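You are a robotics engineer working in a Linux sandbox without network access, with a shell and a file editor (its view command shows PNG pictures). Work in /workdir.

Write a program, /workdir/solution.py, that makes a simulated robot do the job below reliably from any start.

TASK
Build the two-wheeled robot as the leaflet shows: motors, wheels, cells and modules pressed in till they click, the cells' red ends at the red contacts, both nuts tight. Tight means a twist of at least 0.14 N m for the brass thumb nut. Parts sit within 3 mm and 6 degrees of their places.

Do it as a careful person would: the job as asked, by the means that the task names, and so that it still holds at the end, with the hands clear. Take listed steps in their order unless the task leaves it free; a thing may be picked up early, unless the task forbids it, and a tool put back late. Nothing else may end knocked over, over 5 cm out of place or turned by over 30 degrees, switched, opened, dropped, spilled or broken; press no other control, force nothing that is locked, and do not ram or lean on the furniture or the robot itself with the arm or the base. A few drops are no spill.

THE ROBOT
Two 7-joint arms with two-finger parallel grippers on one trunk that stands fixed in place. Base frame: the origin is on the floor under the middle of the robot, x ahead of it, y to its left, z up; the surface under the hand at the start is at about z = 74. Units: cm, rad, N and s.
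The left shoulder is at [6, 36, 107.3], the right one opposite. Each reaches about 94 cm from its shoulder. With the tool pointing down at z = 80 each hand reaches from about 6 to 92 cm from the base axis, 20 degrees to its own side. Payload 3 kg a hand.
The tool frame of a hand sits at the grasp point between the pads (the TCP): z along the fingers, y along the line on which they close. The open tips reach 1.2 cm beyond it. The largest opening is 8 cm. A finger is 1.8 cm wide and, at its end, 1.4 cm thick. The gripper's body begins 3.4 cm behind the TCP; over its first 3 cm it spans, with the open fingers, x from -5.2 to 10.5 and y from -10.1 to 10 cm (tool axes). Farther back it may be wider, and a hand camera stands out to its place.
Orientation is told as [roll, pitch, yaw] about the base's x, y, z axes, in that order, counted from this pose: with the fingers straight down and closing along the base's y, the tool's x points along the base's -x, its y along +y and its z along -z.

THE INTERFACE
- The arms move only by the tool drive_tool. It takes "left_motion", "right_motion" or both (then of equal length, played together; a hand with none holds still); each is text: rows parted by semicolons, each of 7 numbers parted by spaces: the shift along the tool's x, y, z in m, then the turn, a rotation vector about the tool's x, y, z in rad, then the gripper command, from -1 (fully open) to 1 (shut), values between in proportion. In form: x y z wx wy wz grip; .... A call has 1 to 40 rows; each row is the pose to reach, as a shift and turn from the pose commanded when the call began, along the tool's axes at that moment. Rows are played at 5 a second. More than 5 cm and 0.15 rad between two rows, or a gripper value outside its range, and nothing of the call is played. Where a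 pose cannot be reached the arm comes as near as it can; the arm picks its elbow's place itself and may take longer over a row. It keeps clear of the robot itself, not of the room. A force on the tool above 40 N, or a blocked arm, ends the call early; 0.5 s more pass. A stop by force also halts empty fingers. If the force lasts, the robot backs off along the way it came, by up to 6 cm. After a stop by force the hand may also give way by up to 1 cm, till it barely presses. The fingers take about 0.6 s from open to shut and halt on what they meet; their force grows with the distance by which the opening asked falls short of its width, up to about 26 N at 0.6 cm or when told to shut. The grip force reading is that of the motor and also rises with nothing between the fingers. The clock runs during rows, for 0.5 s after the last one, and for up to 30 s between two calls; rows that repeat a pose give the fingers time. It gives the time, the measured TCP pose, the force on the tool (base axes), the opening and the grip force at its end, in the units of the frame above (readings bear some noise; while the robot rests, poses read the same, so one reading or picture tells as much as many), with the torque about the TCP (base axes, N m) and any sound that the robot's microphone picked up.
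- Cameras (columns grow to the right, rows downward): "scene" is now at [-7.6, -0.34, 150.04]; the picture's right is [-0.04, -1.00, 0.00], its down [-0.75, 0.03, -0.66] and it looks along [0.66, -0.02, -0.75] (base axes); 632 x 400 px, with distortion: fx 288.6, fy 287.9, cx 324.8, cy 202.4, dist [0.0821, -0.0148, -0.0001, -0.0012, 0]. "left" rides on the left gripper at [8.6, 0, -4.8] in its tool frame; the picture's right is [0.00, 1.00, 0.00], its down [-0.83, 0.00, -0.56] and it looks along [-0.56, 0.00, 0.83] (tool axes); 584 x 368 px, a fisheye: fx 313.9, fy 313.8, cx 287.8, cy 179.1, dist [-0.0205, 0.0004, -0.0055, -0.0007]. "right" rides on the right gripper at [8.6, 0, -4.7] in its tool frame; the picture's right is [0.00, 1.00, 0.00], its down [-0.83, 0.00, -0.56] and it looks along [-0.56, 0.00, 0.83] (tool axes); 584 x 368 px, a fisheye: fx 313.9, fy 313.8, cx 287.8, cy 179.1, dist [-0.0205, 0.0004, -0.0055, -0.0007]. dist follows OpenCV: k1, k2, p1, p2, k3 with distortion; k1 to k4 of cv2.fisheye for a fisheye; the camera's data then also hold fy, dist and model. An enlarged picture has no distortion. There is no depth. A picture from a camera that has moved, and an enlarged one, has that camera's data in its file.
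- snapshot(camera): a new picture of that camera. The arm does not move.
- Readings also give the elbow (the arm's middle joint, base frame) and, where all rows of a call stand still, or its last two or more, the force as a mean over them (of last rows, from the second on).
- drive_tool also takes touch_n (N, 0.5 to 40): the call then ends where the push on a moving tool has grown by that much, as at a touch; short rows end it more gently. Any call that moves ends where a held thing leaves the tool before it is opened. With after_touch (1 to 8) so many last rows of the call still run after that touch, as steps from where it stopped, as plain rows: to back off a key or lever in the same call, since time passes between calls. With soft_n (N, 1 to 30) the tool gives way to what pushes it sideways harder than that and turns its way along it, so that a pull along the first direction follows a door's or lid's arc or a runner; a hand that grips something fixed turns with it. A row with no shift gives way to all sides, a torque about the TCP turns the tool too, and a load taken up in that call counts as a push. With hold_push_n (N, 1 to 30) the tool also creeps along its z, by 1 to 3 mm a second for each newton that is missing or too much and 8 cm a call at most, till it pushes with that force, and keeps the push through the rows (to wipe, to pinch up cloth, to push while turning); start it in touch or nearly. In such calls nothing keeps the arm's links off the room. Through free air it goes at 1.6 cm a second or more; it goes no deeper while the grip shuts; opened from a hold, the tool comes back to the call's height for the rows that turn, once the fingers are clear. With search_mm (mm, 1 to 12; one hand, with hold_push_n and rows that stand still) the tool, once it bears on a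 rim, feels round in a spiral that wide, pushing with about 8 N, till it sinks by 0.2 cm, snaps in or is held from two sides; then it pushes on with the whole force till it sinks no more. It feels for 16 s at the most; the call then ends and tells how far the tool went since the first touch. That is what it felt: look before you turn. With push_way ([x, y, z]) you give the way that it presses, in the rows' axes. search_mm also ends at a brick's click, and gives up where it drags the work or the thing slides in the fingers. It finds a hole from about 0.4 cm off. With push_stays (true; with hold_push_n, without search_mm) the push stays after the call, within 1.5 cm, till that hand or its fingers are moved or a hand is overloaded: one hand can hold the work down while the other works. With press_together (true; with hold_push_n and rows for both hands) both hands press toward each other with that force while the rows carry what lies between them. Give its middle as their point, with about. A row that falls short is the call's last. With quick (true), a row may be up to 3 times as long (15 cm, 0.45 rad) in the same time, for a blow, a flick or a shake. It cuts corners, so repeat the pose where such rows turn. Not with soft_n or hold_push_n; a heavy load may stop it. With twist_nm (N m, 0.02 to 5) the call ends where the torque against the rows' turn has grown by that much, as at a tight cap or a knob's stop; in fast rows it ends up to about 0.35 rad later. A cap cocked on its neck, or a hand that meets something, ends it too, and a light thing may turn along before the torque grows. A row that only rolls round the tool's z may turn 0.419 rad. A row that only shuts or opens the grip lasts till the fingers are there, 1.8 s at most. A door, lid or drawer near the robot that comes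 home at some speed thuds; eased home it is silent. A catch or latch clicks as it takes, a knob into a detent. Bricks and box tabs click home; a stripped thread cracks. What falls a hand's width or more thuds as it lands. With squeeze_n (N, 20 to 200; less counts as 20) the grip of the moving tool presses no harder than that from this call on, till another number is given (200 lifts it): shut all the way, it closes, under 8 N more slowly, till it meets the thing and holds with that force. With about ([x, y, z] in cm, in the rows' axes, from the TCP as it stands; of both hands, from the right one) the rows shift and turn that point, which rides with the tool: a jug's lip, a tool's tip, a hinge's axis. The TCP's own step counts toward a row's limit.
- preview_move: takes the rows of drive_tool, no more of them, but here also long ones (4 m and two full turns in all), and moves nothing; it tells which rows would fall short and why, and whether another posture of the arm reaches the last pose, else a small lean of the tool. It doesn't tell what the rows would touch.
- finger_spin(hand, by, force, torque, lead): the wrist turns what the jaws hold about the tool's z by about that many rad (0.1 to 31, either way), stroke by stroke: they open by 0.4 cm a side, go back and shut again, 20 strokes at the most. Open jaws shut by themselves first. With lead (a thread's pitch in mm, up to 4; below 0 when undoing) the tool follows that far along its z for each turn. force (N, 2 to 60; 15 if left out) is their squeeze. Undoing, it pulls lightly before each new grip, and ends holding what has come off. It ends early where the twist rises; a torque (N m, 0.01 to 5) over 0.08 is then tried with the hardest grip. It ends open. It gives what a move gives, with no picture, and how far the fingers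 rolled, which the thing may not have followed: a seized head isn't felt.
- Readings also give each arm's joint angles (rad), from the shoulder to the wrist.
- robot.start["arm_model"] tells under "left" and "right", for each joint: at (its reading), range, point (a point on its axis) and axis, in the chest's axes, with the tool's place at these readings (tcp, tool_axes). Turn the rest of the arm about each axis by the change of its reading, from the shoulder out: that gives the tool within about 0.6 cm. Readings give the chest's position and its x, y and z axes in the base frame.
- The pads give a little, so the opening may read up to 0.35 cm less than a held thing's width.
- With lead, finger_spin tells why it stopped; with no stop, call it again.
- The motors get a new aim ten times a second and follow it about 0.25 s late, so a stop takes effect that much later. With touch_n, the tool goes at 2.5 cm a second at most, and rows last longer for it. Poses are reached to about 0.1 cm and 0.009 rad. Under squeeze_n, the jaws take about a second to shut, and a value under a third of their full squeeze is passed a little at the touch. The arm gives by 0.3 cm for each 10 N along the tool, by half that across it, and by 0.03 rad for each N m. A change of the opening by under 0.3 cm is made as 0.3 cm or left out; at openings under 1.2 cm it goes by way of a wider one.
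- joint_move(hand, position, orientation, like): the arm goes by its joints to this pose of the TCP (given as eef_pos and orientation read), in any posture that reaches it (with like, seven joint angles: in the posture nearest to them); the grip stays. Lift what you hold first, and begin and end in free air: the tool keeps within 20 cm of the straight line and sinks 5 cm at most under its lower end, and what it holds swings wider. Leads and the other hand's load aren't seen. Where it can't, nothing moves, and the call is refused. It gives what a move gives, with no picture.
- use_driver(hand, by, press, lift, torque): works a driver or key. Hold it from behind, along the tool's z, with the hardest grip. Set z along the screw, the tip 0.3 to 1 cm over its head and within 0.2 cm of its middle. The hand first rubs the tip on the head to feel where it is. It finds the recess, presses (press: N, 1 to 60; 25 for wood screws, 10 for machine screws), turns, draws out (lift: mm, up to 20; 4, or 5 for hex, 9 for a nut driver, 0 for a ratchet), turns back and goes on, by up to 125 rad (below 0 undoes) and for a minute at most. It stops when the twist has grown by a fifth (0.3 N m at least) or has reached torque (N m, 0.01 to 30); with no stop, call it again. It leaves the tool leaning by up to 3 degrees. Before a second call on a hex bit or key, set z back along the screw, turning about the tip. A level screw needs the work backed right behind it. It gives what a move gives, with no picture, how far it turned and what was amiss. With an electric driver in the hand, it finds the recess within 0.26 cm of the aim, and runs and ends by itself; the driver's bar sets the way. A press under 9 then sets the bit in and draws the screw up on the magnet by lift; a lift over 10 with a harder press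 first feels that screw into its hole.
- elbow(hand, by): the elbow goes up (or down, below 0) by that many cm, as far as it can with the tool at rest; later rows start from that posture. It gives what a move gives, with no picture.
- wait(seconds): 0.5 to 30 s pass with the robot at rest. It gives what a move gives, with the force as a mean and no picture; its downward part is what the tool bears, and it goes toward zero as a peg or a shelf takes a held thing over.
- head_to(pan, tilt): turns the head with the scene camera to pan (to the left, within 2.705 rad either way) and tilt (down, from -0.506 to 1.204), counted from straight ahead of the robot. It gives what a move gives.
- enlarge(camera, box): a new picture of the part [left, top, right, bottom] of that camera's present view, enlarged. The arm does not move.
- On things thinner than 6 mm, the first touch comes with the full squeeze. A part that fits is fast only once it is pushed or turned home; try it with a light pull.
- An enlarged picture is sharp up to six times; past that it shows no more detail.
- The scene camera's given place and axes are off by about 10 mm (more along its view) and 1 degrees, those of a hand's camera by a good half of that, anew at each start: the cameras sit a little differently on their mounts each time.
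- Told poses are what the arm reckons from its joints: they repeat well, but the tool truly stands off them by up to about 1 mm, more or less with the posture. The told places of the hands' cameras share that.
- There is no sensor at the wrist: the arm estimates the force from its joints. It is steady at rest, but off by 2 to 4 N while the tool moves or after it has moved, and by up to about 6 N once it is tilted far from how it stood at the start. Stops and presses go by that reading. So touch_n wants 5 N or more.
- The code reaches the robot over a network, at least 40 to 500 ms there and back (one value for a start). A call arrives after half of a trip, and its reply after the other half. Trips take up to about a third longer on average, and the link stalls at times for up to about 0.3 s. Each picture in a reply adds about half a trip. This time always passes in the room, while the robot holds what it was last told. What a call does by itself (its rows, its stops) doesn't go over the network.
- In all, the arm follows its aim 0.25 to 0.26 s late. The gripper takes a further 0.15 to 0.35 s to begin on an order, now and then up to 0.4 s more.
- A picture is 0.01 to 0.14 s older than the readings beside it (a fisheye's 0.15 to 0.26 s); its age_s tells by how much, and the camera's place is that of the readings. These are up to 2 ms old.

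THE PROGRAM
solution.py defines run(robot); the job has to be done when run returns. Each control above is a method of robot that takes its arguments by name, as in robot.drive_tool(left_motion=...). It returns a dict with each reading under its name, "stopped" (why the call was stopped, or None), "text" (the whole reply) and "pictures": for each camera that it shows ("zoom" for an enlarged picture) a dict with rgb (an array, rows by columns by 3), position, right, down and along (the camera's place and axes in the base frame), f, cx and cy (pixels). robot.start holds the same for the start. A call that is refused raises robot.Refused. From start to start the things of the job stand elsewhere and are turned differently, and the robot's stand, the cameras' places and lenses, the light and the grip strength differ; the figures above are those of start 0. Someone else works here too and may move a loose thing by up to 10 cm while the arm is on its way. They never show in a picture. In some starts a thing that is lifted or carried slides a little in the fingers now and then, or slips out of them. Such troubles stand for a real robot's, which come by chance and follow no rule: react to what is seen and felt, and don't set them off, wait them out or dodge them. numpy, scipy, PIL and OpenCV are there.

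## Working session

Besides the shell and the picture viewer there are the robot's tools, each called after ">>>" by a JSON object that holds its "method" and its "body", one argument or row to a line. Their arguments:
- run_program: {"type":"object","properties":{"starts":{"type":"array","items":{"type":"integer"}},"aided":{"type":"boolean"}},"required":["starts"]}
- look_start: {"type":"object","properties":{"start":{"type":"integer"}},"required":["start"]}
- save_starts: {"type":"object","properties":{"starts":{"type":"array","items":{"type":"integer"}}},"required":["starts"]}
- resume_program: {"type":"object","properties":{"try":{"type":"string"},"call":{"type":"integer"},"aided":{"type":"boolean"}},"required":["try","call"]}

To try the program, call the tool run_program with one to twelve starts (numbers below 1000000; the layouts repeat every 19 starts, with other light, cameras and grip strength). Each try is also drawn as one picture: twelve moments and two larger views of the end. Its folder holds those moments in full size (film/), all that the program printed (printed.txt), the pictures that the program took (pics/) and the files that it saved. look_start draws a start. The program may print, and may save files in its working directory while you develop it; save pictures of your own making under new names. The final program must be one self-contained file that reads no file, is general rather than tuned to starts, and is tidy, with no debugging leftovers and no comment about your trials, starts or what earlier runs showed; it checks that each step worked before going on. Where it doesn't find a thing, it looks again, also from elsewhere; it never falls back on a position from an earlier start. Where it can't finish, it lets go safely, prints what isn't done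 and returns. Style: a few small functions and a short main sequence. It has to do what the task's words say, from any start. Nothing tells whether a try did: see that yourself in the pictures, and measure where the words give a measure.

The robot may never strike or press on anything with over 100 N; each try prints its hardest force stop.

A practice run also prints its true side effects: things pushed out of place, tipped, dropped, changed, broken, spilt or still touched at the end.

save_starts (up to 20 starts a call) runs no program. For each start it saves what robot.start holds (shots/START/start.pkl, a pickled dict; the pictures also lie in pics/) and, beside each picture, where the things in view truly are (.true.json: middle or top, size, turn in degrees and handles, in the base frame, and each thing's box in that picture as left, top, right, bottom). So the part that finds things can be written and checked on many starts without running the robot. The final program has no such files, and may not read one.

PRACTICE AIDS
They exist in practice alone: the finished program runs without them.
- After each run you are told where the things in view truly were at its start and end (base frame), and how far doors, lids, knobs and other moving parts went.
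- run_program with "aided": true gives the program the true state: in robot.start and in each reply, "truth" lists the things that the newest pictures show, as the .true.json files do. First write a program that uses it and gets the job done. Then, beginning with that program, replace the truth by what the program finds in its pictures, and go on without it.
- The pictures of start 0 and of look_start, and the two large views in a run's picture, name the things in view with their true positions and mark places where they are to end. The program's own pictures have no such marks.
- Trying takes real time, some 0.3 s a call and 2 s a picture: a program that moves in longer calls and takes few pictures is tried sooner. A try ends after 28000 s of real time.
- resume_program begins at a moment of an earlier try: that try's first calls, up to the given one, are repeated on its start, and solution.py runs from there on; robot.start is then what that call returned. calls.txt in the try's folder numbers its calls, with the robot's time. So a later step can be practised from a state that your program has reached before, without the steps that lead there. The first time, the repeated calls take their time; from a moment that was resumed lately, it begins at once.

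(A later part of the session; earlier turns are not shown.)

```bash
cd /workdir; cat src/b_kit.py src/c_arm.py src/d_bench.py
```

```text
# ---------------------------------------------------------------- the kit, each part as it sits in the finished robot

STUDS = (-4.8, 1.0)
HOLDERS = (3.3, 6.4)
BAY = (-1.8, 3.4)
SHAFT = (-2.1, 1.1)
PLUGS = {"driver": (4.3, 3.0, 0.675, 0.675), "screen": (4.3, -2.8, 0.475, 0.975), "buzzer": (-3.4, -3.2, 0.475, 0.475),
         "controller": (0.0, 0.0, 0.475, 2.175), "sensor": (-5.3, 0.0, 0.625, 1.275)}


def chassis_solids():
    yield slab("alu", (-8.6, 7.8), (-4.6, 4.6), (-0.3, 0), 0.5)
    yield from (turned("steel", 2, (x, 0, 0), (0, 0.29), (3.65, 0.29), (3.8, 0.17), sides=12) for x in STUDS)
    for s, mark, contact in ((1, "yellow", "black"), (-1, "blue", "red")):
        yield slab(mark, span(-6.6, 1.4), span(s * BAY[1], 1.4), 0, 0.3)
        yield from pocket("black", BAY[0], s * BAY[1], 3.295, 0.993, 0.2, 0.7, 0.1)
        for x in HOLDERS:
            yield wall(contact, 0, span(x, 2.32), s * 3.305, s * 3.605, 1.5, 0.16)
            yield from (wall("black", 1, (s * 2.0, s * 3.305), x + d * 0.96, x + d * 1.16, 1.05, 0.1) for d in (-1, 1))


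def deck_solids():
    yield from circuit_board("board", (-6.3, 6.1), (-4.4, 4.4), -0.25, 0, 0.4)
    yield slab("grey", span(-3.3, 0.8), span(2.9, 1.0), (0, 0.15))
    yield from (turned("black", 2, (x, 0, 0), (0, 0.35), sides=16) for x in (-2.9, 2.9))
    for x, y, half_x, half_y in PLUGS.values():
        half_x, half_y = half_x + 0.035, half_y + 0.035
        yield from pocket("black", x, y, half_x, half_y, 0.2, 0.7, 0.1)[:3]
        yield from (wall("black", 1, (y + s * 0.25, y + s * (half_y + 0.2)), x + half_x, x + half_x + 0.2, 0.7, 0.1) for s in (-1, 1))
        yield slab("black", span(x, 2 * half_x), span(y, 2 * half_y), (0, 0.03))


def circuit_board(paint, xs, ys, bottom=0.8, top=0.96, corner=0.2):
    return slab("edge", xs, ys, (bottom, top - 0.003), corner), slab(paint, xs, ys, top - 0.003, corner)


def module(name, *solids):
    half_x, half_y = PLUGS[name][2:]
    return Shape(slab("black", (-half_x, half_x), (-half_y, half_y), (0, 0.8)),
                 slab("black", (half_x, half_x + 0.14), (-0.16, 0.16), (0, 0.7)), *solids)


def motor(paint, side):
    corners = [slab(paint, (-3.25 + a, 0.55 - a), (-0.95 + b, 0.95 - b), (c, 2.2 - c))[1] for a, b, c in 0.09 * (1 - np.eye(3))]
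    ring = [(y, 1.1 + s * np.sqrt(1.04 ** 2 - y * y)) for y in np.linspace(-0.9, 0.9, 9) for s in (-1, 1)]
    can = [(paint, np.array([(x, y, z) for x in xs for y, z in ring])) for paint, xs in (("steel", (0.55, 2.8)), ("black", (2.8, 3.25)))]
    shaft = turned("white", 1, (SHAFT[0], 0, SHAFT[1]), (side * 0.95, 0.27), (side * 2.15, 0.27), (side * 2.25, 0.17), sides=16)
    return Shape((paint, np.concatenate(corners)), *can, shaft)


ORIGIN = (0, 0, 0)
CHASSIS = Shape(*chassis_solids())
SHAPES = {
    "yellow motor": motor("yellow", 1),
    "blue motor": motor("blue", -1),
    "wheel": Shape(turned("black", 1, ORIGIN, (-0.79, 2.6), (-0.55, 2.695), (0.55, 2.695), (0.79, 2.6), sides=48),
                   turned("steel", 1, ORIGIN, (-0.8, 2.0), (0.8, 2.0), sides=48), turned("red", 1, ORIGIN, (-0.85, 0.445)),
                   turned("black", 1, ORIGIN, (0.85, 0.3), sides=16)),
    "cell": Shape(turned("green", 1, ORIGIN, (-2.21, 0.912), (3.19, 0.912), (3.25, 0.85)),
                  turned("red", 1, ORIGIN, (-3.19, 0.85), (-3.13, 0.912), (-2.21, 0.912)),
                  turned("steel", 1, ORIGIN, (-3.25, 0.35), (-3.19, 0.35), sides=16), turned("steel", 1, ORIGIN, (3.25, 0.68))),
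    "spacer": Shape(turned("steel", 2, ORIGIN, (0.01, 0.7), (2.79, 0.7)), *(turned("white", 2, ORIGIN, (z, 0.7)) for z in (0.007, 2.793)),
                    *(turned("black", 2, ORIGIN, (z, 0.35), sides=16) for z in (0, 2.8))),
    "deck": Shape(*deck_solids()),
    "nut": Shape(turned("brass", 2, ORIGIN, (0.68, 1.1), (1.58, 1.1)), turned("brass", 2, ORIGIN, (0, 0.755), (0.68, 0.755)),
                 *(turned("tarnish", 2, ORIGIN, (z, 0.34), sides=16) for z in (0, 1.58))),
    "screen": module("screen", *circuit_board("navy", (-1.35, 1.35), (-1.35, 1.35)), slab("black", (-1.12, 0.645), (-1.29, 1.29), (0.96, 1.21)),
                     *(turned("gold", 2, (1.05, y, 0), (0.96, 0.16), sides=12) for y in (-1.1, 1.1))),
    "driver": module("driver", *circuit_board("red", (-1.2, 1.2), (-1.1, 1.1)), slab("steel", (-0.5, 0.9), (-0.7, 0.7), (0.96, 1.95)),
                     turned("gold", 2, (-0.87, 0.6, 0), (0.96, 0.2), (1.26, 0.2), sides=16)),
    "buzzer": module("buzzer", turned("black", 2, ORIGIN, (0.8, 0.8), (0.9, 0.9), (1.69, 0.9), (1.8, 0.785), sides=32),
                     slab("white", span(-0.6, 0.2), span(0, 0.5), 1.8), turned("steel", 2, ORIGIN, (1.8, 0.16), sides=12)),
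    "sensor": module("sensor", slab("purple", (0.39, 0.55), (-2.25, 2.25), (0.8, 2.9)),
                     *(turned("steel", 0, (0, y, 1.9), (-0.65, 0.8), (0.39, 0.8)) for y in (-1.3, 1.3))),
    "controller": module("controller", *circuit_board("grey", (-1.4, 1.4), (-2.8, 2.8)), slab("white", (-0.84, 0.84), (0.02, 1.8), (0.96, 1.27)),
                         slab("black", (-0.9, 0.9), (1.8, 2.8), (0.96, 1.0)), slab("white", (-0.41, 0.41), (-2.75, -2.03), (0.96, 1.26), 0.1),
                         *(slab("white", span(x, 0.3), span(-2.17, 0.4), (0.96, 1.08)) for x in (-0.9, 0.9))),
}


def fixture_solids():
    yield slab("jig", (-8.95, 8.14), (-4.95, 4.95), (TABLE, -0.31))
    for s in (-1, 1):
        for x, d in ((-8.67, -1), (7.86, 1)):
            yield slab("jig", (x - 1.2 * d, x + 0.28 * d), (s * 4.67, s * 4.95), (TABLE, 0.29))
            yield slab("jig", (x, x + 0.28 * d), (s * 3.17, s * 4.95), (TABLE, 0.29))
        yield slab("jig", span(RACK[0], 5.2), span(s * RACK[1], 4.0), (TABLE, TABLE + 0.3))
        yield from ((paint, points + (0, 0, TABLE)) for paint, points in pocket("jig", RACK[0], s * RACK[1], 2.24, 0.94, 0.25, 1.2))
        for x in (TRAY[0] - 2.3, TRAY[0] + 2.3):
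            yield slab("jig", span(x, 2.4), (TRAY[1] + s * 3.3, TRAY[1] + s * 3.55), (TABLE, TABLE + 1.22))
            yield from (slab("jig", span(x + d * 1.07, 0.26), (TRAY[1] + s * 2.0, TRAY[1] + s * 3.3), (TABLE, TABLE + 1.22)) for d in (-1, 1))
        yield slab("jig", span(STAND[0] + s * 4.4, 0.8), span(STAND[1], 5.6), (TABLE, TABLE + 1.2))
    yield slab("jig", span(TRAY[0], 7.2), span(TRAY[1], 7.6), (TABLE, TABLE + 0.28))
    yield slab("jig", span(STAND[0], 10.4), span(STAND[1], 5.6), (TABLE, TABLE + 0.25))


def leaflet_solids():
    """The leaflet's lower part with the green of its drawings, from points along its foot and up its face."""
    def print_of(paint, corners, proud):
        return paint, np.array([(h / 2 - d, y, TABLE + 0.87 * h) for y, h in corners for d in (proud, proud - 0.01)])
    yield print_of("table", product((-21, 21), (0.4, 10)), 0)
    yield print_of("black", product((-21, 21), (0.15, 0.4)), 0)
    for corners in (((18.3, 4.3), (15, 7), (12.5, 6.2), (15, 2.8)), ((6.3, 4.6), (2.5, 8.2), (-0.7, 7.2), (2.3, 3.1)),
                    product((-10.8, -14.5), (1.7, 7))):
        yield print_of("board", corners, 0.02)


def easel(x, ys):
    """The room that a leaflet takes on its stand."""
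    return [slab("white", (x - 0.2 + 0.55 * z, x + 24), ys, (TABLE, TABLE + z + 1)) for z in range(28)]


def neighbour_solids():
    """The other kits and their leaflets, as room that the hands keep out of."""
    yield from easel(21.5, (42.5, 70)) + easel(12, (-70, -60))
    for x, y, radius in ((0, 39, 2.5), (0, 48, 2.1), (-8.5, 42.4, 1.4), (-8.5, 48.3, 1.4)):
        yield turned("white", 2, (x, y, TABLE), (0, radius), (2.3, radius), sides=12)
    yield slab("white", (7, 13), (51, 70), (TABLE, TABLE + 2.0))
    yield slab("white", (-10, 13), (53, 70), (TABLE, TABLE + 9.0))


TABLE, RACK, TRAY, STAND = -3.03, (5.0, 15.0), (-6.5, 24.5), (8.6, -25.5)
FIXTURES, NEIGHBOURS = Shape(*fixture_solids()), Shape(*neighbour_solids())
WORKPLACE = Shape(*CHASSIS.solids, *FIXTURES.solids)
LEAFLET, EASEL = Shape(*leaflet_solids()), Shape(*easel(0, (-21.7, 21.7)))
BEDS = [("cell", TRAY, 3.2, 1.19), ("deck", STAND, 6.5, 1.45), *(("wheel", (RACK[0], s * RACK[1]), 1.5, 3.0) for s in (-1, 1))]
HERE = np.eye(4)


def finger_solids(width):
    for s in (-1, 1):
        yield slab("black", (-0.9, 0.9), (s * width / 2, s * (width / 2 + 1.45)), (-0.6, 1.2))
        yield "steel", np.array([(x, s * (width / 2 + y), z) for x in (-1.1, 1.1)
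                                 for y, z in ((0.7, -0.6), (1.45, -0.6), (2.6, -2.7), (2.6, -3.4), (1.0, -3.4))])


DECK = pose((-1.9, 0, 3.05))
STEPS = [
    ("yellow motor", pose((BAY[0], BAY[1], 0))), ("blue motor", pose((BAY[0], -BAY[1], 0))),
    *(("wheel", pose((BAY[0] + SHAFT[0], side * 5.57, SHAFT[1]), (0, 0, turn))) for side, turn in ((-1, 0), (1, np.pi))),
    *(("cell", pose((x, 0, 0.91))) for x in HOLDERS),
    *(("spacer", pose((x, 0, 0))) for x in STUDS),
    ("deck", DECK),
    *(("nut", pose((x, 0, DECK[2, 3]))) for x in STUDS),
    *((name, DECK @ pose((*PLUGS[name][:2], 0))) for name in ("screen", "driver", "buzzer", "sensor", "controller")),
]
TIGHT = 0.14
LET_GO = {"cell": 0.6, "spacer": 0.6, "nut": 0.1}
ENTRY = {"wheel": 0.95, "cell": 1.5, "spacer": 3.8, "deck": 1.0}
PRESS_AT = {"yellow motor": (-0.3, 0, 3.4), "blue motor": (-0.3, 0, 3.4), "wheel": (0, -1.72, 0.3), "cell": (0, 0, 2.11), "screen": (0, 0, 2.41),
            "driver": (0, 0, 3.15), "buzzer": (0, 0, 3.0), "sensor": (0, 0, 4.1), "controller": (0, 0, 2.47)}
# ---------------------------------------------------------------- arms

DOWN = np.diag([-1.0, 1.0, -1.0])
UP = np.array([0.0, 0.0, 1.0])


class Trouble(Exception):
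    """A step did not go as meant."""


class Halt(Exception):
    """The job cannot be finished."""


def hand_pose(at, yaw=0.0, pitch=0.0, roll=0.0):
    return pose(at, Rot.from_euler("xyz", (roll, pitch, yaw)).as_matrix() @ DOWN)


def shifted(T, shift):
    return pose(T[:3, 3] + shift, T[:3, :3])


def camera_pose(picture):
    u, _, v = np.linalg.svd(np.c_[picture["right"], picture["down"], picture["along"]])
    return pose(picture["position"], u @ v)


def angles_of(T):
    """The yaw, pitch and roll of a hand pose."""
    return Rot.from_matrix(T[:3, :3] @ DOWN).as_euler("xyz")[::-1]


def sweeps(A, B, stride):
    """Evenly spaced hand poses from A to B: turning the short way round and, if that is a real turn, the long way."""
    start, way = angles_of(A), B[:3, 3] - A[:3, 3]
    short = (angles_of(B) - start + np.pi) % (2 * np.pi) - np.pi
    for turn in (short, short - (np.copysign(2 * np.pi, short[0]), 0, 0))[:1 + (abs(short[0]) > 0.4)]:
        count = int(np.ceil(max(0.1, np.linalg.norm(way) / stride, np.hypot(abs(turn[0]) + abs(turn[2]), turn[1]) / 0.14)))
        yield [hand_pose(A[:3, 3] + share * way, *(start + share * turn)) for share in np.arange(1, count + 1) / count]


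class Chain:
    """An arm's kinematics, to foresee what it can reach."""

    def __init__(self, start, side):
        model, chest = start["arm_model"][side], pose(start["chest position"], np.transpose(start["chest axes"]))
        self.rest, (self.low, self.high) = np.array(model["at"]), np.transpose(model["range"])
        self.points, self.axes = carry(chest, model["point"]), unit(np.array(model["axis"]) @ chest[:3, :3].T)
        self.tool = chest @ pose(model["tcp"], np.transpose(model["tool_axes"]))

    def forward(self, angles):
        T, points, axes = np.eye(4), [], []
        for point, axis, R in zip(self.points, self.axes, Rot.from_rotvec(self.axes * (angles - self.rest)[:, None]).as_matrix()):
            points.append(carry(T, point))
            axes.append(T[:3, :3] @ axis)
            T = T @ pose(point - R @ point, R)
        return T @ self.tool, np.array(points), np.array(axes)

    def solve(self, goal, angles, margin=0.04):
        """Joint angles near the given ones that reach the goal, or None."""
        low, high = self.low + margin, self.high - margin
        for _ in range(40):
            T, points, axes = self.forward(angles)
            miss = offset(T, goal) / (30, 30, 30, 1, 1, 1)
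            if np.linalg.norm(miss) < 1e-3:
                return angles
            J = np.r_[np.cross(axes, T[:3, 3] - points).T / 30, axes.T]
            for _ in range(2):
                step = J.T @ np.linalg.solve(J @ J.T + 1e-3 * np.eye(6), miss)
                J[:, ((angles <= low) & (step < 0)) | ((angles >= high) & (step > 0))] = 0
            angles = np.clip(angles + step * min(1, 0.4 / (np.abs(step).max() + 1e-9)), low, high)
        return None

    def follow(self, path, angles):
        for T in path[2:-1:3] + path[-1:]:
            angles = self.solve(T, angles)
            if angles is None:
                break
        return angles

    def strain(self, angles):
        """How near to their limits the joints are: zero if well clear, infinite for no posture at all."""
        return np.inf if angles is None else 4 * np.maximum(0.55 - np.minimum(angles - self.low, self.high - angles), 0).sum()


class Arm:
    """One arm with its gripper and camera. Its poses are in the chassis's frame, as this arm reckons it."""

    def __init__(self, robot, side):
        self.robot, self.side, self.reply = robot, side, robot.start
        self.sign = 1 if side == "left" else -1
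        self.chain = Chain(robot.start, side)
        self.frame, self.mount, self.white, self.opening = np.eye(4), np.eye(4), np.full(3, 170.0), 8.0
        self.clicked, self.load, self.hold = False, None, None
        self.lens, self.home = robot.start["pictures"][side], self.read("joint angles")
        self.camera = inv(self.pose) @ camera_pose(self.lens)

    def read(self, name):
        return np.array(self.reply[f"{self.side}_{name}"], float)

    @property
    def pose(self):
        return inv(self.frame) @ hand_pose(self.read("eef_pos"), *self.read("orientation")[::-1])

    @property
    def width(self):
        return float(self.read("grip_width"))

    def outward(self, T):
        """The direction from the shoulder to a pose."""
        return unit(T[:3, 3] - carry(inv(self.frame), self.chain.points[0]))

    def strain(self, goal):
        """The strain on the joints at a pose."""
        goal = self.frame @ goal
        guess = min((np.r_[self.home[:6], roll] for roll in np.linspace(self.chain.low[6], self.chain.high[6], 10)[1:-1]),
                    key=lambda angles: np.linalg.norm(offset(self.chain.forward(angles)[0], goal)[3:]))
        return self.chain.strain(self.chain.solve(goal, guess, 0.15))

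    def roll_left(self):
        """How much farther the wrist can roll about the tool's z."""
        roll = self.read("joint angles")[6]
        return roll - self.chain.low[6] if self.side == "left" else self.chain.high[6] - roll

    def route(self, stops):
        """For each stop, the poses by which the joints can get there from the one before; None if they cannot."""
        legs, angles = [[self.pose]], self.read("joint angles")
        for stop in stops:
            ways = [(leg, self.chain.follow([self.frame @ T for T in leg], angles)) for leg in sweeps(legs[-1][-1], stop, 2.5 if self.load else 4.5)]
            leg, angles = min(ways, key=lambda way: self.chain.strain(way[1]) + 0.04 * len(way[0]))
            if angles is None:
                return None
            legs.append(leg)
        return legs[1:]

    def drive(self, path, **options):
        """Play poses as rows, counted from where the tool reads. False if a call was stopped."""
        while path:
            here = inv(self.pose)
            count = min(len(path), 40 if all(np.linalg.norm(turn_of(here @ T)) < 2.8 for T in path[:40]) else 18)
            rows = [(*(here @ T)[:3, 3] / 100, *turn_of(here @ T), 1 - self.opening / 4) for T in path[:count]]
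            text = ";".join(" ".join(f"{value:.6f}" for value in row) for row in rows)
            self.reply = self.robot.drive_tool(**{f"{self.side}_motion": text}, **options)
            self.clicked |= any(sound in str(self.reply.get("heard")) for sound in ("snap", "click"))
            if self.load and "left the tool" in str(self.reply["stopped"]):
                self.lose_load()
                raise Trouble("it slipped out of the fingers")
            if self.reply["stopped"] or (path[count:] and not self.near(path[count - 1])):
                return False
            path = path[count:]
        return True

    def lose_load(self):
        self.load.pose = self.pose @ inv(self.hold)
        self.load = None

    def near(self, goal, within=0.4):
        miss = offset(self.pose, goal)
        return np.linalg.norm(miss[:3]) < within and np.linalg.norm(miss[3:]) < within / 15

    def move(self, goal, stride=2.0, rest=0, **options):
        """Go straight to a nearby pose."""
        path = next(sweeps(self.pose, goal, stride))
        return self.drive(path + path[-1:] * rest, **options)

    def settle(self, goal, within=0.04):
        for _ in range(4):
            if self.near(goal, within) or not self.move(goal):
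                break

    def grip(self, opening, **options):
        """Open or shut the fingers to a width; returns the width they reach."""
        self.opening = float(np.clip(opening, 0, 8))
        self.drive([self.pose] * 2, **options)
        return self.width

    def look(self, point, radius):
        """An enlarged view of a ball of this radius around a point."""
        c = carry(inv(self.pose @ self.camera @ self.mount), point)
        centre = self.lens["f"] * np.arctan2(np.hypot(*c[:2]), c[2]) * unit(c[:2]) + (self.lens["cx"], self.lens["cy"])
        half, size = max(42.0, self.lens["f"] * np.arctan(radius / np.linalg.norm(c))), np.array(self.lens["rgb"].shape[1::-1])
        centre = np.clip(centre, 20, size - 20)
        box = np.r_[np.maximum(centre - half, 0), np.minimum(centre + half, size)]
        picture = self.robot.enlarge(camera=self.side, box=[int(v) for v in box])["pictures"]["zoom"]
        return View(picture, inv(self.frame) @ camera_pose(picture) @ self.mount, self.white)
# ---------------------------------------------------------------- the bench

class Part:
    def __init__(self, kind, T):
        self.kind, self.shape, self.pose = kind, SHAPES[kind], T
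        self.placed = False

    @property
    def middle(self):
        return carry(self.pose, self.shape.middle)


class Bench:
    """The arms and all that is known of the parts."""

    def __init__(self, robot):
        self.robot, self.arms = robot, [Arm(robot, "left"), Arm(robot, "right")]
        self.parts, self.working, self.leaflet, self.failures = [], None, pose((17, 0, 0)), Counter()

    def things(self, but=None):
        return [(CHASSIS, HERE), (FIXTURES, HERE)] + [(part.shape, part.pose) for part in self.parts if part is not but]

    def scenery(self):
        return [(NEIGHBOURS, HERE), (EASEL, self.leaflet)]

    def relief(self, but=None):
        return Relief(self.things(but) + self.scenery())

    def begin_step(self):
        self.failures.clear()
        for arm in self.arms:
            arm.clicked = False

    @property
    def clicked(self):
        return any(arm.clicked for arm in self.arms)

    def loose(self, kind):
        return [part for part in self.parts if part.kind == kind and not part.placed]

    def missing(self):
        return Counter(kind for kind, _ in STEPS) - Counter(part.kind for part in self.parts)

    def vacant(self, point):
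        return all(np.linalg.norm(point - part.middle) > 1.5 for part in self.parts)

    def add(self, sighting):
        if sighting and sighting.kind in self.missing():
            self.parts.append(Part(sighting.kind, sighting.pose))
```

```bash
cd /workdir; cat src/e_plan.py src/f_move.py; cat dev/d1.py; cat dev/sh.sh
```

```text
# ---------------------------------------------------------------- room for the hand

@lru_cache(None)
def hand_points(width, gap=0.0):
    """Points on the hand's surface, in its own frame, with the pads' way as they close from a gap beyond this width."""
    def grid(xs, ys, zs):
        return np.stack(np.meshgrid(xs, ys, zs), -1).reshape(-1, 3)
    line, inner, width = np.linspace, width / 2, min(width + 2 * gap, 8)
    pad = grid(line(-0.9, 0.9, 10), line(inner, width / 2 + 1.45, 9), (1.2, 0.6, 0, -0.6))
    shank = np.concatenate([grid((-1.1, 0, 1.1), width / 2 + y + line(-1, 0, 3), z) for y, z in zip(line(1.6, 2.6, 5), line(-0.9, -2.7, 5))])
    body = np.concatenate([grid(line(-x, x, 7), line(0, 10.5, 18), z) for x, z in ((2.4, -3.1), (3.0, -5), (3.5, -7), (3.5, -9.5))])
    sides = np.concatenate([grid(x, line(0, 1.9, 3), z) for x, z in (
        (line(-5.6, -3, 5), -4.2), (-5.6, line(-8.5, -4.2, 6)), (line(3, 9.4, 10), -4.1), (10.2, -5.0), (11.0, -6.0), (11.7, -7.2))])
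    a = line(0, np.pi, 16)
    wrist = np.concatenate([np.c_[r * np.cos(a), r * np.sin(a), z + 0 * a] for r, z in ((6, -10), (6.5, -13), (7, -17), (8, -22))])
    half = np.concatenate([pad, shank, body, sides, wrist])
    return np.concatenate([half, half * (1, -1, 1)])


class Relief:
    """The height of whatever stands on the bench, millimetre by millimetre."""

    CORNER = np.array([-60.0, -70.0])

    def __init__(self, things):
        self.heights, self.grown = np.full((1050, 1400), TABLE, np.float32), {}
        solids = [carry(T, points) for shape, T in things for _, points in shape.solids]
        for points in sorted(solids, key=lambda points: points[:, 2].max()):
            ring = cv2.convexHull(np.round((points[:, :2] - self.CORNER)[:, ::-1] * 160).astype(np.int32))
            cv2.fillConvexPoly(self.heights, ring, float(points[:, 2].max()), cv2.LINE_8, 4)

    def room(self, points, margin):
        """How far the points stand above all that is within the margin of them; below zero they collide."""
        if margin not in self.grown:
            size = 2 * round(10 * margin) + 1
            self.grown[margin] = cv2.dilate(self.heights, np.ones((size, size), np.uint8))
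        cells = np.clip(np.round((points[..., :2] - self.CORNER) * 10).astype(int), 0, np.array(self.heights.shape) - 1)
        return (points[..., 2] - self.grown[margin][cells[..., 0], cells[..., 1]]).min(-1)


# ---------------------------------------------------------------- choosing a grasp

# Where each kind may be pinched: point, direction of the jaws, width, depths on the pads, cost.
ALONG_X, ALONG_Y, ALONG_Z = (0, 0, 90), (0, 0, 0), (90, 0, 0)
MAKESHIFT = 4
MOTOR_PINCHES = [((-0.4, 0, 1.6), ALONG_Y, 1.9, (0.5, 0.8), 0), ((0, 0, 1.5), ALONG_X, 6.5, (0.5, 0.8), 2),
                 ((0.2, 0, 1.8), ALONG_Y, 1.9, (0.9,), MAKESHIFT), ((-0.4, 0, 1.1), ALONG_Z, 2.2, (0.7,), MAKESHIFT),
                 ((0, 0, 0.9), ALONG_X, 6.5, (0.8,), MAKESHIFT)]
PINCHES = {
    "yellow motor": MOTOR_PINCHES,
    "blue motor": MOTOR_PINCHES,
    "wheel": [((0, -0.3, 0), ALONG_X, 5.39, (0.65, 0.85), 0), ((0, 0.3, 0), ALONG_X, 5.39, (0.85,), MAKESHIFT)],
    "cell": [((0, 0, 0.4), ALONG_Y, 6.5, (0.8, 0.95), 0), ((0, 0, 0), ALONG_X, 1.82, (0.5, 0.8), 1)],
    "spacer": [((0, 0, 2.3), ALONG_Y, 1.4, (0.5, 0.8), 0), ((0, 0, 1.6), ALONG_Y, 1.4, (0.85,), MAKESHIFT),
               ((0.3, 0, 1.4), ALONG_Z, 2.8, (0.85,), MAKESHIFT)],
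    "deck": [((0, 0, 0.45), ALONG_X, 1.42, (0.9,), 0), ((0, 0, 0.45), ALONG_Y, 4.82, (0.9,), 0.5)],
    "nut": [((0, 0, 1.2), ALONG_Y, 2.2, (0.9,), 0), ((0, 0, 1.15), ALONG_Y, 2.2, (0.6,), MAKESHIFT), ((0, 0, 0.3), ALONG_Y, 1.51, (0.9,), MAKESHIFT)],
    "screen": [((0, 0, 0.88), jaws, 2.7, (0.6, 0.8), 0) for jaws in (ALONG_X, ALONG_Y)],
    "driver": [((0, 0, 0.88), ALONG_Y, 2.2, (0.6, 0.8), 0), ((0, 0, 0.88), ALONG_X, 2.4, (0.6, 0.8), 0)],
    "buzzer": [((0, 0, 1.3), (0, 0, turn), 1.8, (0.6, 0.85), 0) for turn in range(0, 180, 20)],
    "sensor": [((0.47, 0, z), ALONG_Y, 4.5, (0.3, 0.6, 0.9), 0) for z in (1.9, 2.4)]
    + [((-0.05, 0, 2.2), ALONG_X, 1.2, (0.6, 0.85), 1), ((0.4, 0, 1.45), ALONG_Z, 2.9, (0.6, 0.85), 2)],
    "controller": [((0, 0, 0.88), ALONG_Y, 5.6, (0.6, 0.8), 0), ((0, 0, 0.88), ALONG_X, 2.8, (0.6, 0.8), 0)],
}
ROUND_ABOUT = {"wheel": 1, "cell": 1, "spacer": 2, "nut": 2}
Grasp = namedtuple("Grasp", "pose width cost")
Plan = namedtuple("Plan", "cost arm part grasp pick gap put direct")


def plug_pinches(kind):
    if kind not in PLUGS:
        return []
    half_x, half_y = PLUGS[kind][2:]
    return [((0.07, 0, 0.25), ALONG_X, 2 * half_x + 0.14, (0.9,), MAKESHIFT), ((0, 0, 0.25), ALONG_Y, 2 * half_y, (0.9,), MAKESHIFT)]


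@lru_cache(None)
def grasps(kind):
    """Hand poses in the part's frame at which only the pads meet it. A hold by the pads' corners is makeshift."""
    shape, found = SHAPES[kind], []
    for point, jaws, width, depths, cost in PINCHES[kind] + plug_pinches(kind):
        hand = hand_points(width + 0.4)
        spots = [(0, depth, depth - depths[0]) for depth in depths] + [(aside, 0.9, MAKESHIFT) for aside in (-0.45, 0.45)]
        for yaw, lean, (aside, depth, extra) in product((0, np.pi), np.radians(range(0, 360, 10)), spots):
            G = pose(point, np.radians(jaws)) @ hand_pose(ORIGIN, yaw, lean) @ pose((aside, 0, -depth))
            if not shape.holds(carry(G, hand), 0.08):
                found.append(Grasp(G, width, cost + extra))
    return found


def same_poses(kind, T):
    """All poses in which a part looks and sits as it does at T."""
    if kind not in ROUND_ABOUT:
        return T[None]
    axis = ROUND_ABOUT[kind]
    level = np.arctan2(T[2, axis - 1], T[2, axis - 2])
    poses = np.array([T @ pose(turn=np.eye(3)[axis] * (level + angle)) for angle in np.radians(np.arange(0, 360, 15))])
    return np.concatenate([poses, poses @ pose((0, 0, 2.8), (0, np.pi, 0))]) if kind == "spacer" else poses


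def hand_choices(relief, poses, grasp, gaps, clear):
    """The clear hand poses for a grasp on any of the part's poses, cheapest first, each with its cost and finger gap."""
    hands = poses @ grasp.pose
    hands = hands[(hands[:, 2, 2] < -0.45) & (np.abs(hands[:, 2, 1]) < 0.35)]
    choices = []
    for rank, gap in enumerate(gaps if len(hands) else ()):
        points = hand_points(grasp.width + 0.4, gap - 0.2) @ hands[:, :3, :3].transpose(0, 2, 1) + hands[:, None, :3, 3]
        rooms = np.array([relief.room(points, margin) for margin in (0.2, 0.4, 0.8)]) > clear
        costs = rank + (0, 1.5, 0.5) @ ~rooms + 4 * np.arccos(-hands[:, 2, 2].clip(-1, 1)) + 0.1 * hands[:, 0, 0]
        choices += [(cost, T, gap) for cost, T in zip(costs[rooms[0]], hands[rooms[0]])]
    return sorted(choices, key=lambda choice: choice[0])


def best_reached(arm, choices):
    """The cheapest of the sorted choices for this arm, counting the strain on its joints; None if it reaches none."""
    best = (np.inf,)
    for cost, T, gap in choices[:16]:
        if cost + 0.2 < best[0]:
            cost += arm.strain(shifted(T, 1.5 * arm.outward(T) + (0, 0, 3)))
            best = (cost, T, gap) if cost < best[0] else best
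    return best if best[1:] else None


def ways_to_take(relief, poses, options, gaps=(0.6, 0.3)):
    """Those of the grasps that find room on a part at one of the poses, each with its hand poses."""
    takes = [(grasp, hand_choices(relief, poses, grasp, gaps, 0.2)) for grasp in options]
    return [take for take in takes if take[1]]


def best_plan(bench, relief, part, takes, places, direct=False):
    """The cheapest plan to take the part in one of these ways and set it at one of the places, or None."""
    offers, best = [], None
    for grasp, picks in takes:
        puts = [put for put in hand_choices(relief, places, grasp, (0.25,), 0.1) if not direct or put[1][2, 2] < -0.75]
        for arm in bench.arms if puts else ():
            base = grasp.cost + bench.failures[arm.side] + bench.failures[id(grasp)] + 0.5 * (arm is not bench.working)
            base -= 0.03 * arm.sign * (part.middle[1] + places[0, 1, 3])
            offers.append((base + picks[0][0] + puts[0][0], base, arm, grasp, picks, puts))
    for least, base, arm, grasp, picks, puts in sorted(offers, key=lambda offer: offer[0])[:100]:
        if best and least >= best.cost:
            break
        pick = best_reached(arm, picks)
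        put = pick and best_reached(arm, puts)
        if put and not (best and base + pick[0] + put[0] >= best.cost):
            best = Plan(base + pick[0] + put[0], arm, part, grasp, pick[1], pick[2], put[1] @ inv(grasp.pose), direct)
    return best


def direct_plan(bench, part, goal):
    """A way to bring the part to its goal in one grip, or None."""
    kind, relief = part.kind, bench.relief(but=part)
    firm = [grasp for grasp in grasps(kind) if grasp.cost < MAKESHIFT and (kind != "nut" or grasp.pose[2, 2] < -0.999)]
    places = same_poses(kind, shifted(goal, (0, 0, LET_GO.get(kind, 0))))
    return best_plan(bench, relief, part, ways_to_take(relief, same_poses(kind, part.pose), firm), places, direct=True)


# ---------------------------------------------------------------- laying a part down, to grip it anew

@lru_cache(None)
def corners(kind):
    """The points of a part, counted from its centre of mass."""
    hulls = [ConvexHull(points) for _, points in SHAPES[kind].solids]
    return SHAPES[kind].points - np.average([(hull.min_bound + hull.max_bound) / 2 for hull in hulls], 0, [hull.volume for hull in hulls])


def lying(kind, down):
    """The pose of a part that touches the table at the origin, with this direction of its own downward."""
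    shape, R = SHAPES[kind], Rot.align_vectors([(0, 0, -1)], [down])[0].as_matrix()
    return pose((*-(R @ shape.middle)[:2], TABLE - (shape.points @ R[2]).min()), R)


def toppled(kind, down):
    """The direction that ends up downward when a part is let go with this one downward."""
    for _ in range(150):
        foot = corners(kind)[np.argmax(corners(kind) @ down)]
        down = unit(down - 0.02 * unit(foot - (foot @ down) * down))
    return down


def uprightness(kind, down):
    """From 1 for a part that stands as it has to be mounted to -1 for one that is upside down."""
    if kind in ("wheel", "cell"):
        return np.hypot(down[0], down[2])
    return abs(down[2]) if kind == "spacer" else -down[2]


@lru_cache(None)
def restings(kind):
    """The poses in which a part can lie on the table at the origin, the way it is laid out first."""
    downs, facets = [np.array((-1, 0, 0) if kind == "sensor" else (0, 0, -1))], ConvexHull(corners(kind)).equations
    axis = 2 if kind == "buzzer" else ROUND_ABOUT.get(kind)
    for *down, depth in facets[np.argsort(-facets[:, 3])]:
        stable = (facets @ np.append(-depth * np.array(down), 1)).max() < 0.002
        if stable and all(down @ other < 0.9 and (axis is None or abs(down[axis] - other[axis]) > 0.4) for other in downs):
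            downs.append(np.array(down))
    return [lying(kind, down) for down in downs]


def free_spot(bench, part):
    """The freest spot of table that both arms reach."""
    free = cv2.distanceTransform((bench.relief(but=part).heights < TABLE + 0.1).astype(np.uint8), cv2.DIST_L2, 3)[::10, ::10] / 10
    spots = np.moveaxis(np.indices(free.shape), 0, -1) + Relief.CORNER
    middle = carry(inv(bench.arms[0].frame), (48, 0, 0))[:2]
    worth = np.minimum(free, part.shape.radius + 9) - 0.3 * np.linalg.norm(spots - middle, axis=-1) - 99 * (spots[..., 0] < -28)
    return (*spots[np.unravel_index(worth.argmax(), worth.shape)], 0)


def spun(kind, T, degrees=range(0, 360, 15)):
    """T turned about the upright through the part's middle."""
    if kind in ROUND_ABOUT and abs(T[2, ROUND_ABOUT[kind]]) > 0.9:
        return T[None]
    middle = pose(carry(T, SHAPES[kind].middle))
    return np.array([middle @ pose(turn=(0, 0, angle)) @ inv(middle) @ T for angle in np.radians(degrees)])


def layings(part, spot):
    """Poses to let a part go in on the spot, each with its worth, best first: upright, as it lies, or tipped to topple."""
    kind, now = part.kind, -same_poses(part.kind, part.pose)[0, 2, :3]
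    rest, axes = toppled(kind, now), [axis for axis in (*np.eye(3), unit(np.cross(now, (0, 0, 1)))) if abs(axis @ now) < 0.35]
    ways = [(1.0, lying(kind, (0, 0, -1)))]
    if np.linalg.norm((part.middle - spot)[:2]) > 5:
        ways.append((0.9, lying(kind, now if now @ rest > 0.99 else rest)))
    for axis, angle in product(axes, np.radians(range(-90, 91, 10))):
        down = Rot.from_rotvec(axis * angle).apply(now)
        end = toppled(kind, down)
        if abs(uprightness(kind, end) - uprightness(kind, rest)) > 0.1 or now @ rest < 0.99:
            worth = uprightness(kind, end) - 0.2 - 0.5 * np.linalg.norm(end - down)
            ways += [(worth - 0.1 * drop, shifted(lying(kind, down), (0, 0, drop))) for drop in (0, 0.5, 1, 1.5)]
    return [(worth, shifted(T, spot)) for worth, T in sorted(ways, key=lambda way: -way[0])]


def relay_plan(bench, part):
    """A way to lay the part on a free spot, as near to upright as can be; if it is hemmed in, with the jaws askew."""
    kind, relief, ways = part.kind, bench.relief(but=part), layings(part, free_spot(bench, part))
    askew = np.concatenate([same_poses(kind, T) for T in spun(kind, part.pose, (-28, -14, 14, 28))])
    for extra, poses, gaps in ((4, same_poses(kind, part.pose), (0.6, 0.3)), (30, askew, (1.1,))):
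        takes = ways_to_take(relief, poses, grasps(kind), gaps)
        for worth, T in ways:
            plan = best_plan(bench, relief, part, takes, spun(kind, T, range(0, 360, 45)))
            if plan:
                return plan._replace(cost=plan.cost + extra + 10 * (1 - worth))
    return None


def way_in(kind, goal):
    return goal[:3, 1] if kind == "wheel" else -UP


def in_the_way(bench, kind, goal):
    """The loose parts that stand where one of this kind has to pass on its way to the goal."""
    points = np.concatenate([carry(shifted(goal, -out * way_in(kind, goal)), SHAPES[kind].wires) for out in (0, 0.8, 1.6)])
    return [part for part in bench.parts if not part.placed and Relief([(part.shape, part.pose)]).room(points, 0.4) < 0.3]


def plan_for(bench, kind, goal):
    """Straight to the goal if that can be done well, else by way of a free spot. What is in the way is moved first."""
    parts = in_the_way(bench, kind, goal)[:1] or bench.loose(kind)
    plans = [direct_plan(bench, part, goal) for part in parts if part.kind == kind]
    if not any(plan and plan.cost < 5 for plan in plans):
        plans += [relay_plan(bench, part) for part in parts]
    return min(filter(None, plans), key=lambda plan: plan.cost, default=None)
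# ---------------------------------------------------------------- moving about

def at_height(T, z):
    return shifted(T, UP * (z - T[2, 3]))


def lack_of_room(arm, relief, path):
    """How much higher a path has to lie for the hand and its load to pass well over everything."""
    points = np.concatenate([hand_points(width)[::5] for width in (0, 2.7, 5.4, 8)])
    if arm.load:
        points = np.r_[points, carry(pose((0, 0, 1)) @ inv(arm.hold), arm.load.shape.wires)]
    swept = np.array([carry(T, points) for T in path])
    swept = np.concatenate([swept[:-1] + share * np.diff(swept, axis=0) for share in (0, 0.33, 0.67, 1)]).reshape(-1, 3)
    return max(1.2 - relief.room(swept, 1.0), TABLE + 4 - swept[:, 2].min())


def lowest_route(arm, relief, stops):
    """The level at which the hand can pass over the stops, and the legs up to it, across and down to the last stop."""
    level = max(stop[2, 3] for stop in stops)
    for _ in range(4):
        legs = arm.route([at_height(stop, level) for stop in stops] + stops[-1:])
        lack = legs and lack_of_room(arm, relief, sum(legs[1:-1], legs[0][-1:]))
        if legs is None or lack <= 0:
            return legs and (level, legs)
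        level += lack + 0.05
    return None


def travel(bench, arm, goal):
    """Up, across and down to a pose, as low as the things on the bench allow; round the leaflets if that is better."""
    if bench.working not in (None, arm):
        park(bench, bench.working)
    bench.working = arm
    relief, start, routes = bench.relief(but=arm.load), arm.pose, []
    for limit in (99, 8, 0):
        drawn_back = [shifted(T, (limit - T[0, 3], 0, 0)) for T in (start, goal) if T[0, 3] > limit]
        routes += filter(None, [lowest_route(arm, relief, [start, *drawn_back, goal])])
        if routes and routes[-1][0] < max(start[2, 3], goal[2, 3]) + 6:
            break
    if not routes:
        raise Trouble(f"the {arm.side} arm finds no way")
    legs = min(routes, key=lambda route: route[0] + 0.5 * len(route[1]))[1]
    if not arm.drive([T for leg in legs for T in leg + leg[1:][-1:]] + [goal]) or not arm.near(goal, 0.8):
        raise Trouble(f"the {arm.side} arm was held up")


def park(bench, arm):
    """Take the arm out of the way, and set its posture right if that has become awkward."""
    place = (52, 48 * arm.sign, 102)
    try:
        travel(bench, arm, inv(arm.frame) @ hand_pose(place))
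    except Trouble:
        arm.move(at_height(arm.pose, 25))
        arm.move(shifted(arm.pose, (min(0, -10 - arm.pose[0, 3]), 0, 0)))
    if np.abs(arm.read("joint angles") - arm.home).max() > 1.0 or np.linalg.norm(arm.read("eef_pos") - place) > 2:
        with suppress(arm.robot.Refused):
            arm.reply = arm.robot.joint_move(hand=arm.side, position=list(place), orientation=[0, 0, 0], like=arm.home.tolist())
    bench.working = None


def fingers(arm):
    return Shape(*finger_solids(arm.width)), arm.pose


def around(bench, arm, part, *also):
    """What may hide a part from the hand's camera, or stand behind it."""
    return [thing for thing in bench.things(but=part) if thing[0] not in also] + [fingers(arm)]
import sys,pickle,re,time,traceback,builtins
np.set_printoptions(precision=2,suppress=True,linewidth=200)
exec(open('/workdir/dev/cfg.py').read())
LOGF=open('log.txt','w'); LOOKS=[]; R=[None]; B=[None]
def NOTE(*a): builtins.print(f'[{R[0].n} {R[0].time:.0f}s]',*a,file=LOGF,flush=True)
def print(*a): NOTE('PRINT',*a); builtins.print(f'[{R[0].n} {R[0].time:.0f}s]',*a)
TNAME={'yellow motor':'yellow','blue motor':'blue','wheel':'wheel','cell':'cell','spacer':'spacer','deck':'deck','nut':'nut','screen':'screen','driver':'driver m','buzzer':'buzzer','sensor':'sensor','controller':'controller'}
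def TRUTH(kind,at):
    th=R[0].last.get('truth'); th=(th.get('things') if isinstance(th,dict) else th) or []
    c=[(carry(inv((B[0].working or B[0].arms[0]).frame),t['centre']),t) for t in th if TNAME[kind] in t['name']]
    if not c: return 'no truth'
    m,t=min(c,key=lambda c:np.linalg.norm(c[0]-at)); return f"truth {m} tilt {t.get('tilt')} yaw {t.get('yaw')}"
def LOG(f,whole):
    if f is None: return
    if whole<0:
        m=carry(f.pose,SHAPES[f.kind].middle); NOTE('   FALLEN',f.kind,m,'up',f.pose[2,:3],f'yaw {np.degrees(yaw_of(f.pose)):.0f} seen {f.seen:.2f} q {f.score/SHAPES[f.kind].radius**2:.2f}',TRUTH(f.kind,m)); return
    if f.seen>0.3: NOTE('   cand',f.kind,carry(f.pose,SHAPES[f.kind].middle),f'up {f.pose[2,2]:.2f} seen {f.seen:.2f} q {f.score/SHAPES[f.kind].radius**2:.2f} whole {whole:.2f}')
def ALTERNATIVES(found):
    if len(found)>1 and sys._getframe(2).f_code.co_name in('sight','laid_out'): NOTE('   alt',found[0].kind,[(round(np.degrees(yaw_of(f.pose))),round(float(f.score),1),round(float(f.seen),2)) for f in found])
def FOUND(b,f): pass
def lean(T): return round(np.degrees(np.arccos(-T[2,2].clip(-1,1))))
def PLANNED(b,p): NOTE('plan',p.part.kind,p.part.middle,p.part.pose[2,:3],f'gc {p.grasp.cost:.1f}',p.arm.side,f'cost {p.cost:.1f}','direct' if p.direct else 'relay','w',p.grasp.width,'gap',p.gap,'leans',lean(p.pick),lean(p.put@p.grasp.pose))
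class Proxy:
    def __init__(s,robot,n):
        s._r=robot; s.start=robot.start; s.Refused=robot.Refused; s.n=n; s.time=robot.start['time']; s.last=robot.start
    def __getattr__(s,name):
        if name.startswith('_'): raise AttributeError(name)
        f=getattr(s._r,name)
        def call(**kw):
            if s.n>MAXCALLS: raise SystemExit('too many calls')
            s.n+=1; r=f(**kw); s.time=r.get('time',s.time); s.last=r
            if name not in('enlarge','snapshot','head_to'):
                extra=[l for l in r['text'].split('\n') if l and not l.startswith(('left_','right_','time','chest','head','left joints','right joints','stopped','stops so far'))]
                opts={k:v for k,v in kw.items() if not k.endswith('_motion') and k not in('push_way','like')}
                if extra or r['stopped'] or (opts and opts.get('touch_n')!=10):
                    side=kw.get('hand') or ('left' if 'left_motion' in kw else 'right')
                    NOTE(f'     {name.replace("drive_tool","")} {opts} pos',r[side+'_eef_pos'],'F',r[side+'_wrist_force'],'w',r[side+'_grip_width'],'|',re.sub(r'stopped in row (\d+) .*as much as was asked.*',r'touch\1',r['stopped'] or '')[:300],'|',' / '.join(extra)[:400])
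            return r
        return call
_look=Arm.look
def look(self,point,radius):
    v=_look(self,point,radius); th=R[0].last.get('truth'); th=th.get('things') if isinstance(th,dict) else th
    LOOKS.append(dict(call=R[0].n,by=sys._getframe(1).f_code.co_name,side=self.side,T=v.T,f=v.f,c=v.centre,white=self.white.copy(),hand=self.pose,width=self.width,frame=self.frame,truth=th,leaflet=B[0].leaflet,point=np.array(point),parts=[(p.kind,p.pose,p.placed) for p in B[0].parts],load=self.load and (self.load.kind,self.hold)))
    return v
Arm.look=look
_fit=fit; NAMES={id(v):k for k,v in SHAPES.items()}; NAMES[id(CHASSIS)]='chassis'; FITS=[]
def fit(shape,guess,views,slack,reach=0.4,others=(),axes=np.eye(3),count=900):
    r=_fit(shape,guess,views,slack,reach,others,axes,count); n=NAMES.get(id(shape),'x'); T,seen=r[:2]
    FITS.append(dict(name=n,T=T,guess=guess,seen=seen,call=R[0].n))
    return r
_measure=measure
def measure(bench,arm,part,expected,*o):
    found,shift=_measure(bench,arm,part,expected,*o); d=offset(expected,found.pose)*[1,1,1,57,57,57]
    NOTE('     meas',part.kind,d,f'seen {found.seen:.2f} sup {found.support:.0f} work',offset(HERE,shift)[[0,1,2,5]]*[1,1,1,57],'SLID' if np.linalg.norm(d[:3])>0.3 or np.linalg.norm(d[3:])>3 else ''); return found,shift
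_sight=sight
def sight(bench,arm,part):
    was=part.pose
    try: _sight(bench,arm,part)
    finally: NOTE('  sight',part.kind,offset(was,part.pose)*[1,1,1,57,57,57],round(max([f['seen'] for f in FITS if f['call']==R[0].n]+[0]),2))
KEYS=('frame','mount','white','opening','home','camera','lens'); MODEL=[None]
_do_step=do_step
def do_step(bench,kind,goal):
    k=sum(p.placed for p in bench.parts)
    pickle.dump(dict(arms=[{n:getattr(a,n) for n in KEYS} for a in bench.arms],parts=[(p.kind,p.pose,p.placed) for p in bench.parts],working=bench.working and bench.working.side,leaflet=bench.leaflet,model=MODEL[0],call=R[0].n),open(f'st_{k}.pkl','wb'))
    NOTE(f'STEP {k} {kind} at call {R[0].n}')
    if k>=UNTIL: raise Halt('until')
    DROPS[0]=CHAOS and RNG.random()<CHAOS
    try: _do_step(bench,kind,goal)
    except Halt as h:
        if not CHAOS or kind in('spacer','deck','yellow motor','blue motor'): raise
        print('SKIPPED',kind,h); release(bench)
        for p in bench.loose(kind)[:1]: bench.parts.remove(p)
        p=Part(kind,goal); p.placed=True; bench.parts.append(p)
DROPS=[False]; RNG=np.random.default_rng(); _bring=bring
def bring(bench,arm,place,short):
    if DROPS[0]:
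        DROPS[0]=False; u=RNG.random(); A,G=arm.pose,shifted(place@arm.hold,short); f=RNG.uniform(0.2,0.8) if u<0.7 else RNG.uniform(0.85,1)
        path=next(sweeps(A,G,2.5)); T=at_height(path[int(f*(len(path)-1))],max(G[2,3],7.5)+0.5)
        if u<0.35: T=T@pose(turn=(0,RNG.uniform(-0.6,0.6),0))
        travel(bench,arm,T); NOTE('DROP',arm.load.kind,f'u {u:.2f} f {f:.2f}',T[:3,3])
        arm.lose_load(); arm.opening=min(8,arm.width+1.5)
        arm.move(shifted(T,unit((G[:3,3]-A[:3,3])*(1,1,0))*(5 if u<0.7 else 0.5)),1.7)
        raise Trouble('dropped on purpose')
    _bring(bench,arm,place,short)
_Bench=Bench
def Bench(robot):
    if FROM is None: MODEL[0]=robot.start['arm_model']; B[0]=_Bench(robot); return B[0]
    S=STATE; robot.start=dict(robot.start); MODEL[0]=robot.start['arm_model']=S['model']; robot.start['pictures']={s:a['lens'] for s,a in zip(('left','right'),S['arms'])}
    b=B[0]=_Bench(robot); b.leaflet=S['leaflet']
    for a,d in zip(b.arms,S['arms']):
        a.__dict__.update(d)
        if a.side==S['working']: b.working=a
    for kind,T,pl in S['parts']: b.parts.append(Part(kind,T)); b.parts[-1].placed=pl
    return b
if FROM is not None:
    STATE=pickle.load(open(f'/workdir/runs/{FROM[0]}/st_{FROM[1]}.pkl','rb')); survey=lambda b:None
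    _do=do_step; SKIP=[FROM[1]]
    def do_step(bench,kind,goal):
        if SKIP[0]: SKIP[0]-=1; return
        _do(bench,kind,goal)
_run=run
def run(robot):
    R[0]=Proxy(robot,STATE['call'] if FROM else 0)
    try: _run(R[0])
    except SystemExit: print('too many calls')
    except Exception: NOTE(traceback.format_exc()); raise
    finally: pickle.dump(dict(looks=LOOKS,fits=FITS),open('looks.pkl','wb'))
# sh.sh RUN START from to [regex]: compact log between calls
awk -v a=$3 -v b=$4 '{n=substr($1,2)+0; if(n>=a&&n<=b) print}' /workdir/runs/0$1_start$2/log.txt | grep -E "${5:-DROP|FALLEN|plan |PRINT|sight|SLID}" | sed -e 's/  */ /g; s/-0\. /0 /g; s/yellow motor/YM/; s/blue motor/BM/; s/ [0-9]*s\]/]/; s/gap 0.6 //; s/ work.*//; s/\[ /[/g' | cut -c1-${6:-140}
```

```bash
cd /workdir; ls runs | tail -30; ls runs/028_start62 | head -20; head -30 runs/028_start62/calls.txt | cut -c1-250; cat runs/028_start62/printed.txt | cut -c1-200 | head -40
```

```text
023_start4
024_start8
025_start5
026_start0
026_start1
026_start10
026_start11
026_start12
026_start13
027_start38
027_start39
027_start48
027_start49
027_start50
027_start51
027_start52
027_start53
027_start54
027_start55
027_start56
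028_start59
028_start60
028_start61
028_start62
028_start63
028_start64
028_start65
028_start66
028_start76
028_start87
cal.pkl
calls.txt
film
film.png
pics
printed.txt
solution.py
1 2.9 s drive_tool
2 5.4 s drive_tool
3 6.8 s head_to
4 7.1 s enlarge
5 11.7 s drive_tool
6 12.1 s enlarge
7 17.4 s drive_tool
8 17.7 s enlarge
9 21.5 s drive_tool
10 21.9 s enlarge
11 25.4 s drive_tool
12 25.8 s enlarge
13 29.5 s drive_tool
14 29.8 s enlarge
15 33.5 s drive_tool
16 33.9 s enlarge
17 39.5 s drive_tool
18 43.4 s drive_tool
19 43.7 s enlarge
20 48.9 s drive_tool
21 49.2 s enlarge
22 53.0 s drive_tool
23 53.4 s enlarge
24 57.2 s drive_tool
25 57.5 s enlarge
26 61.1 s drive_tool
27 61.5 s enlarge
28 65.1 s drive_tool
29 65.5 s enlarge
30 71.4 s drive_tool
blue motor: it slipped out of the fingers
cell: it slipped out of the fingers
spacer: it is not where it was
spacer: it is not found
spacer: it is not found
spacer: it is not found
spacer: it is not found
spacer: it is not found
spacer: it is not found
spacer: it is not where it was
spacer: it is not found
spacer: it is not found
spacer: it is not found
spacer: it is not found
spacer: it is not found
spacer: it is not found
spacer: it is not where it was
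spacer: it is not where it was
spacer: it is not found
spacer: it is not found
spacer: it is not found
spacer: it is not found
Stopped: the spacer could not be mounted. Not done: spacer, deck, nut, nut, screen, driver, buzzer, sensor, controller.
```

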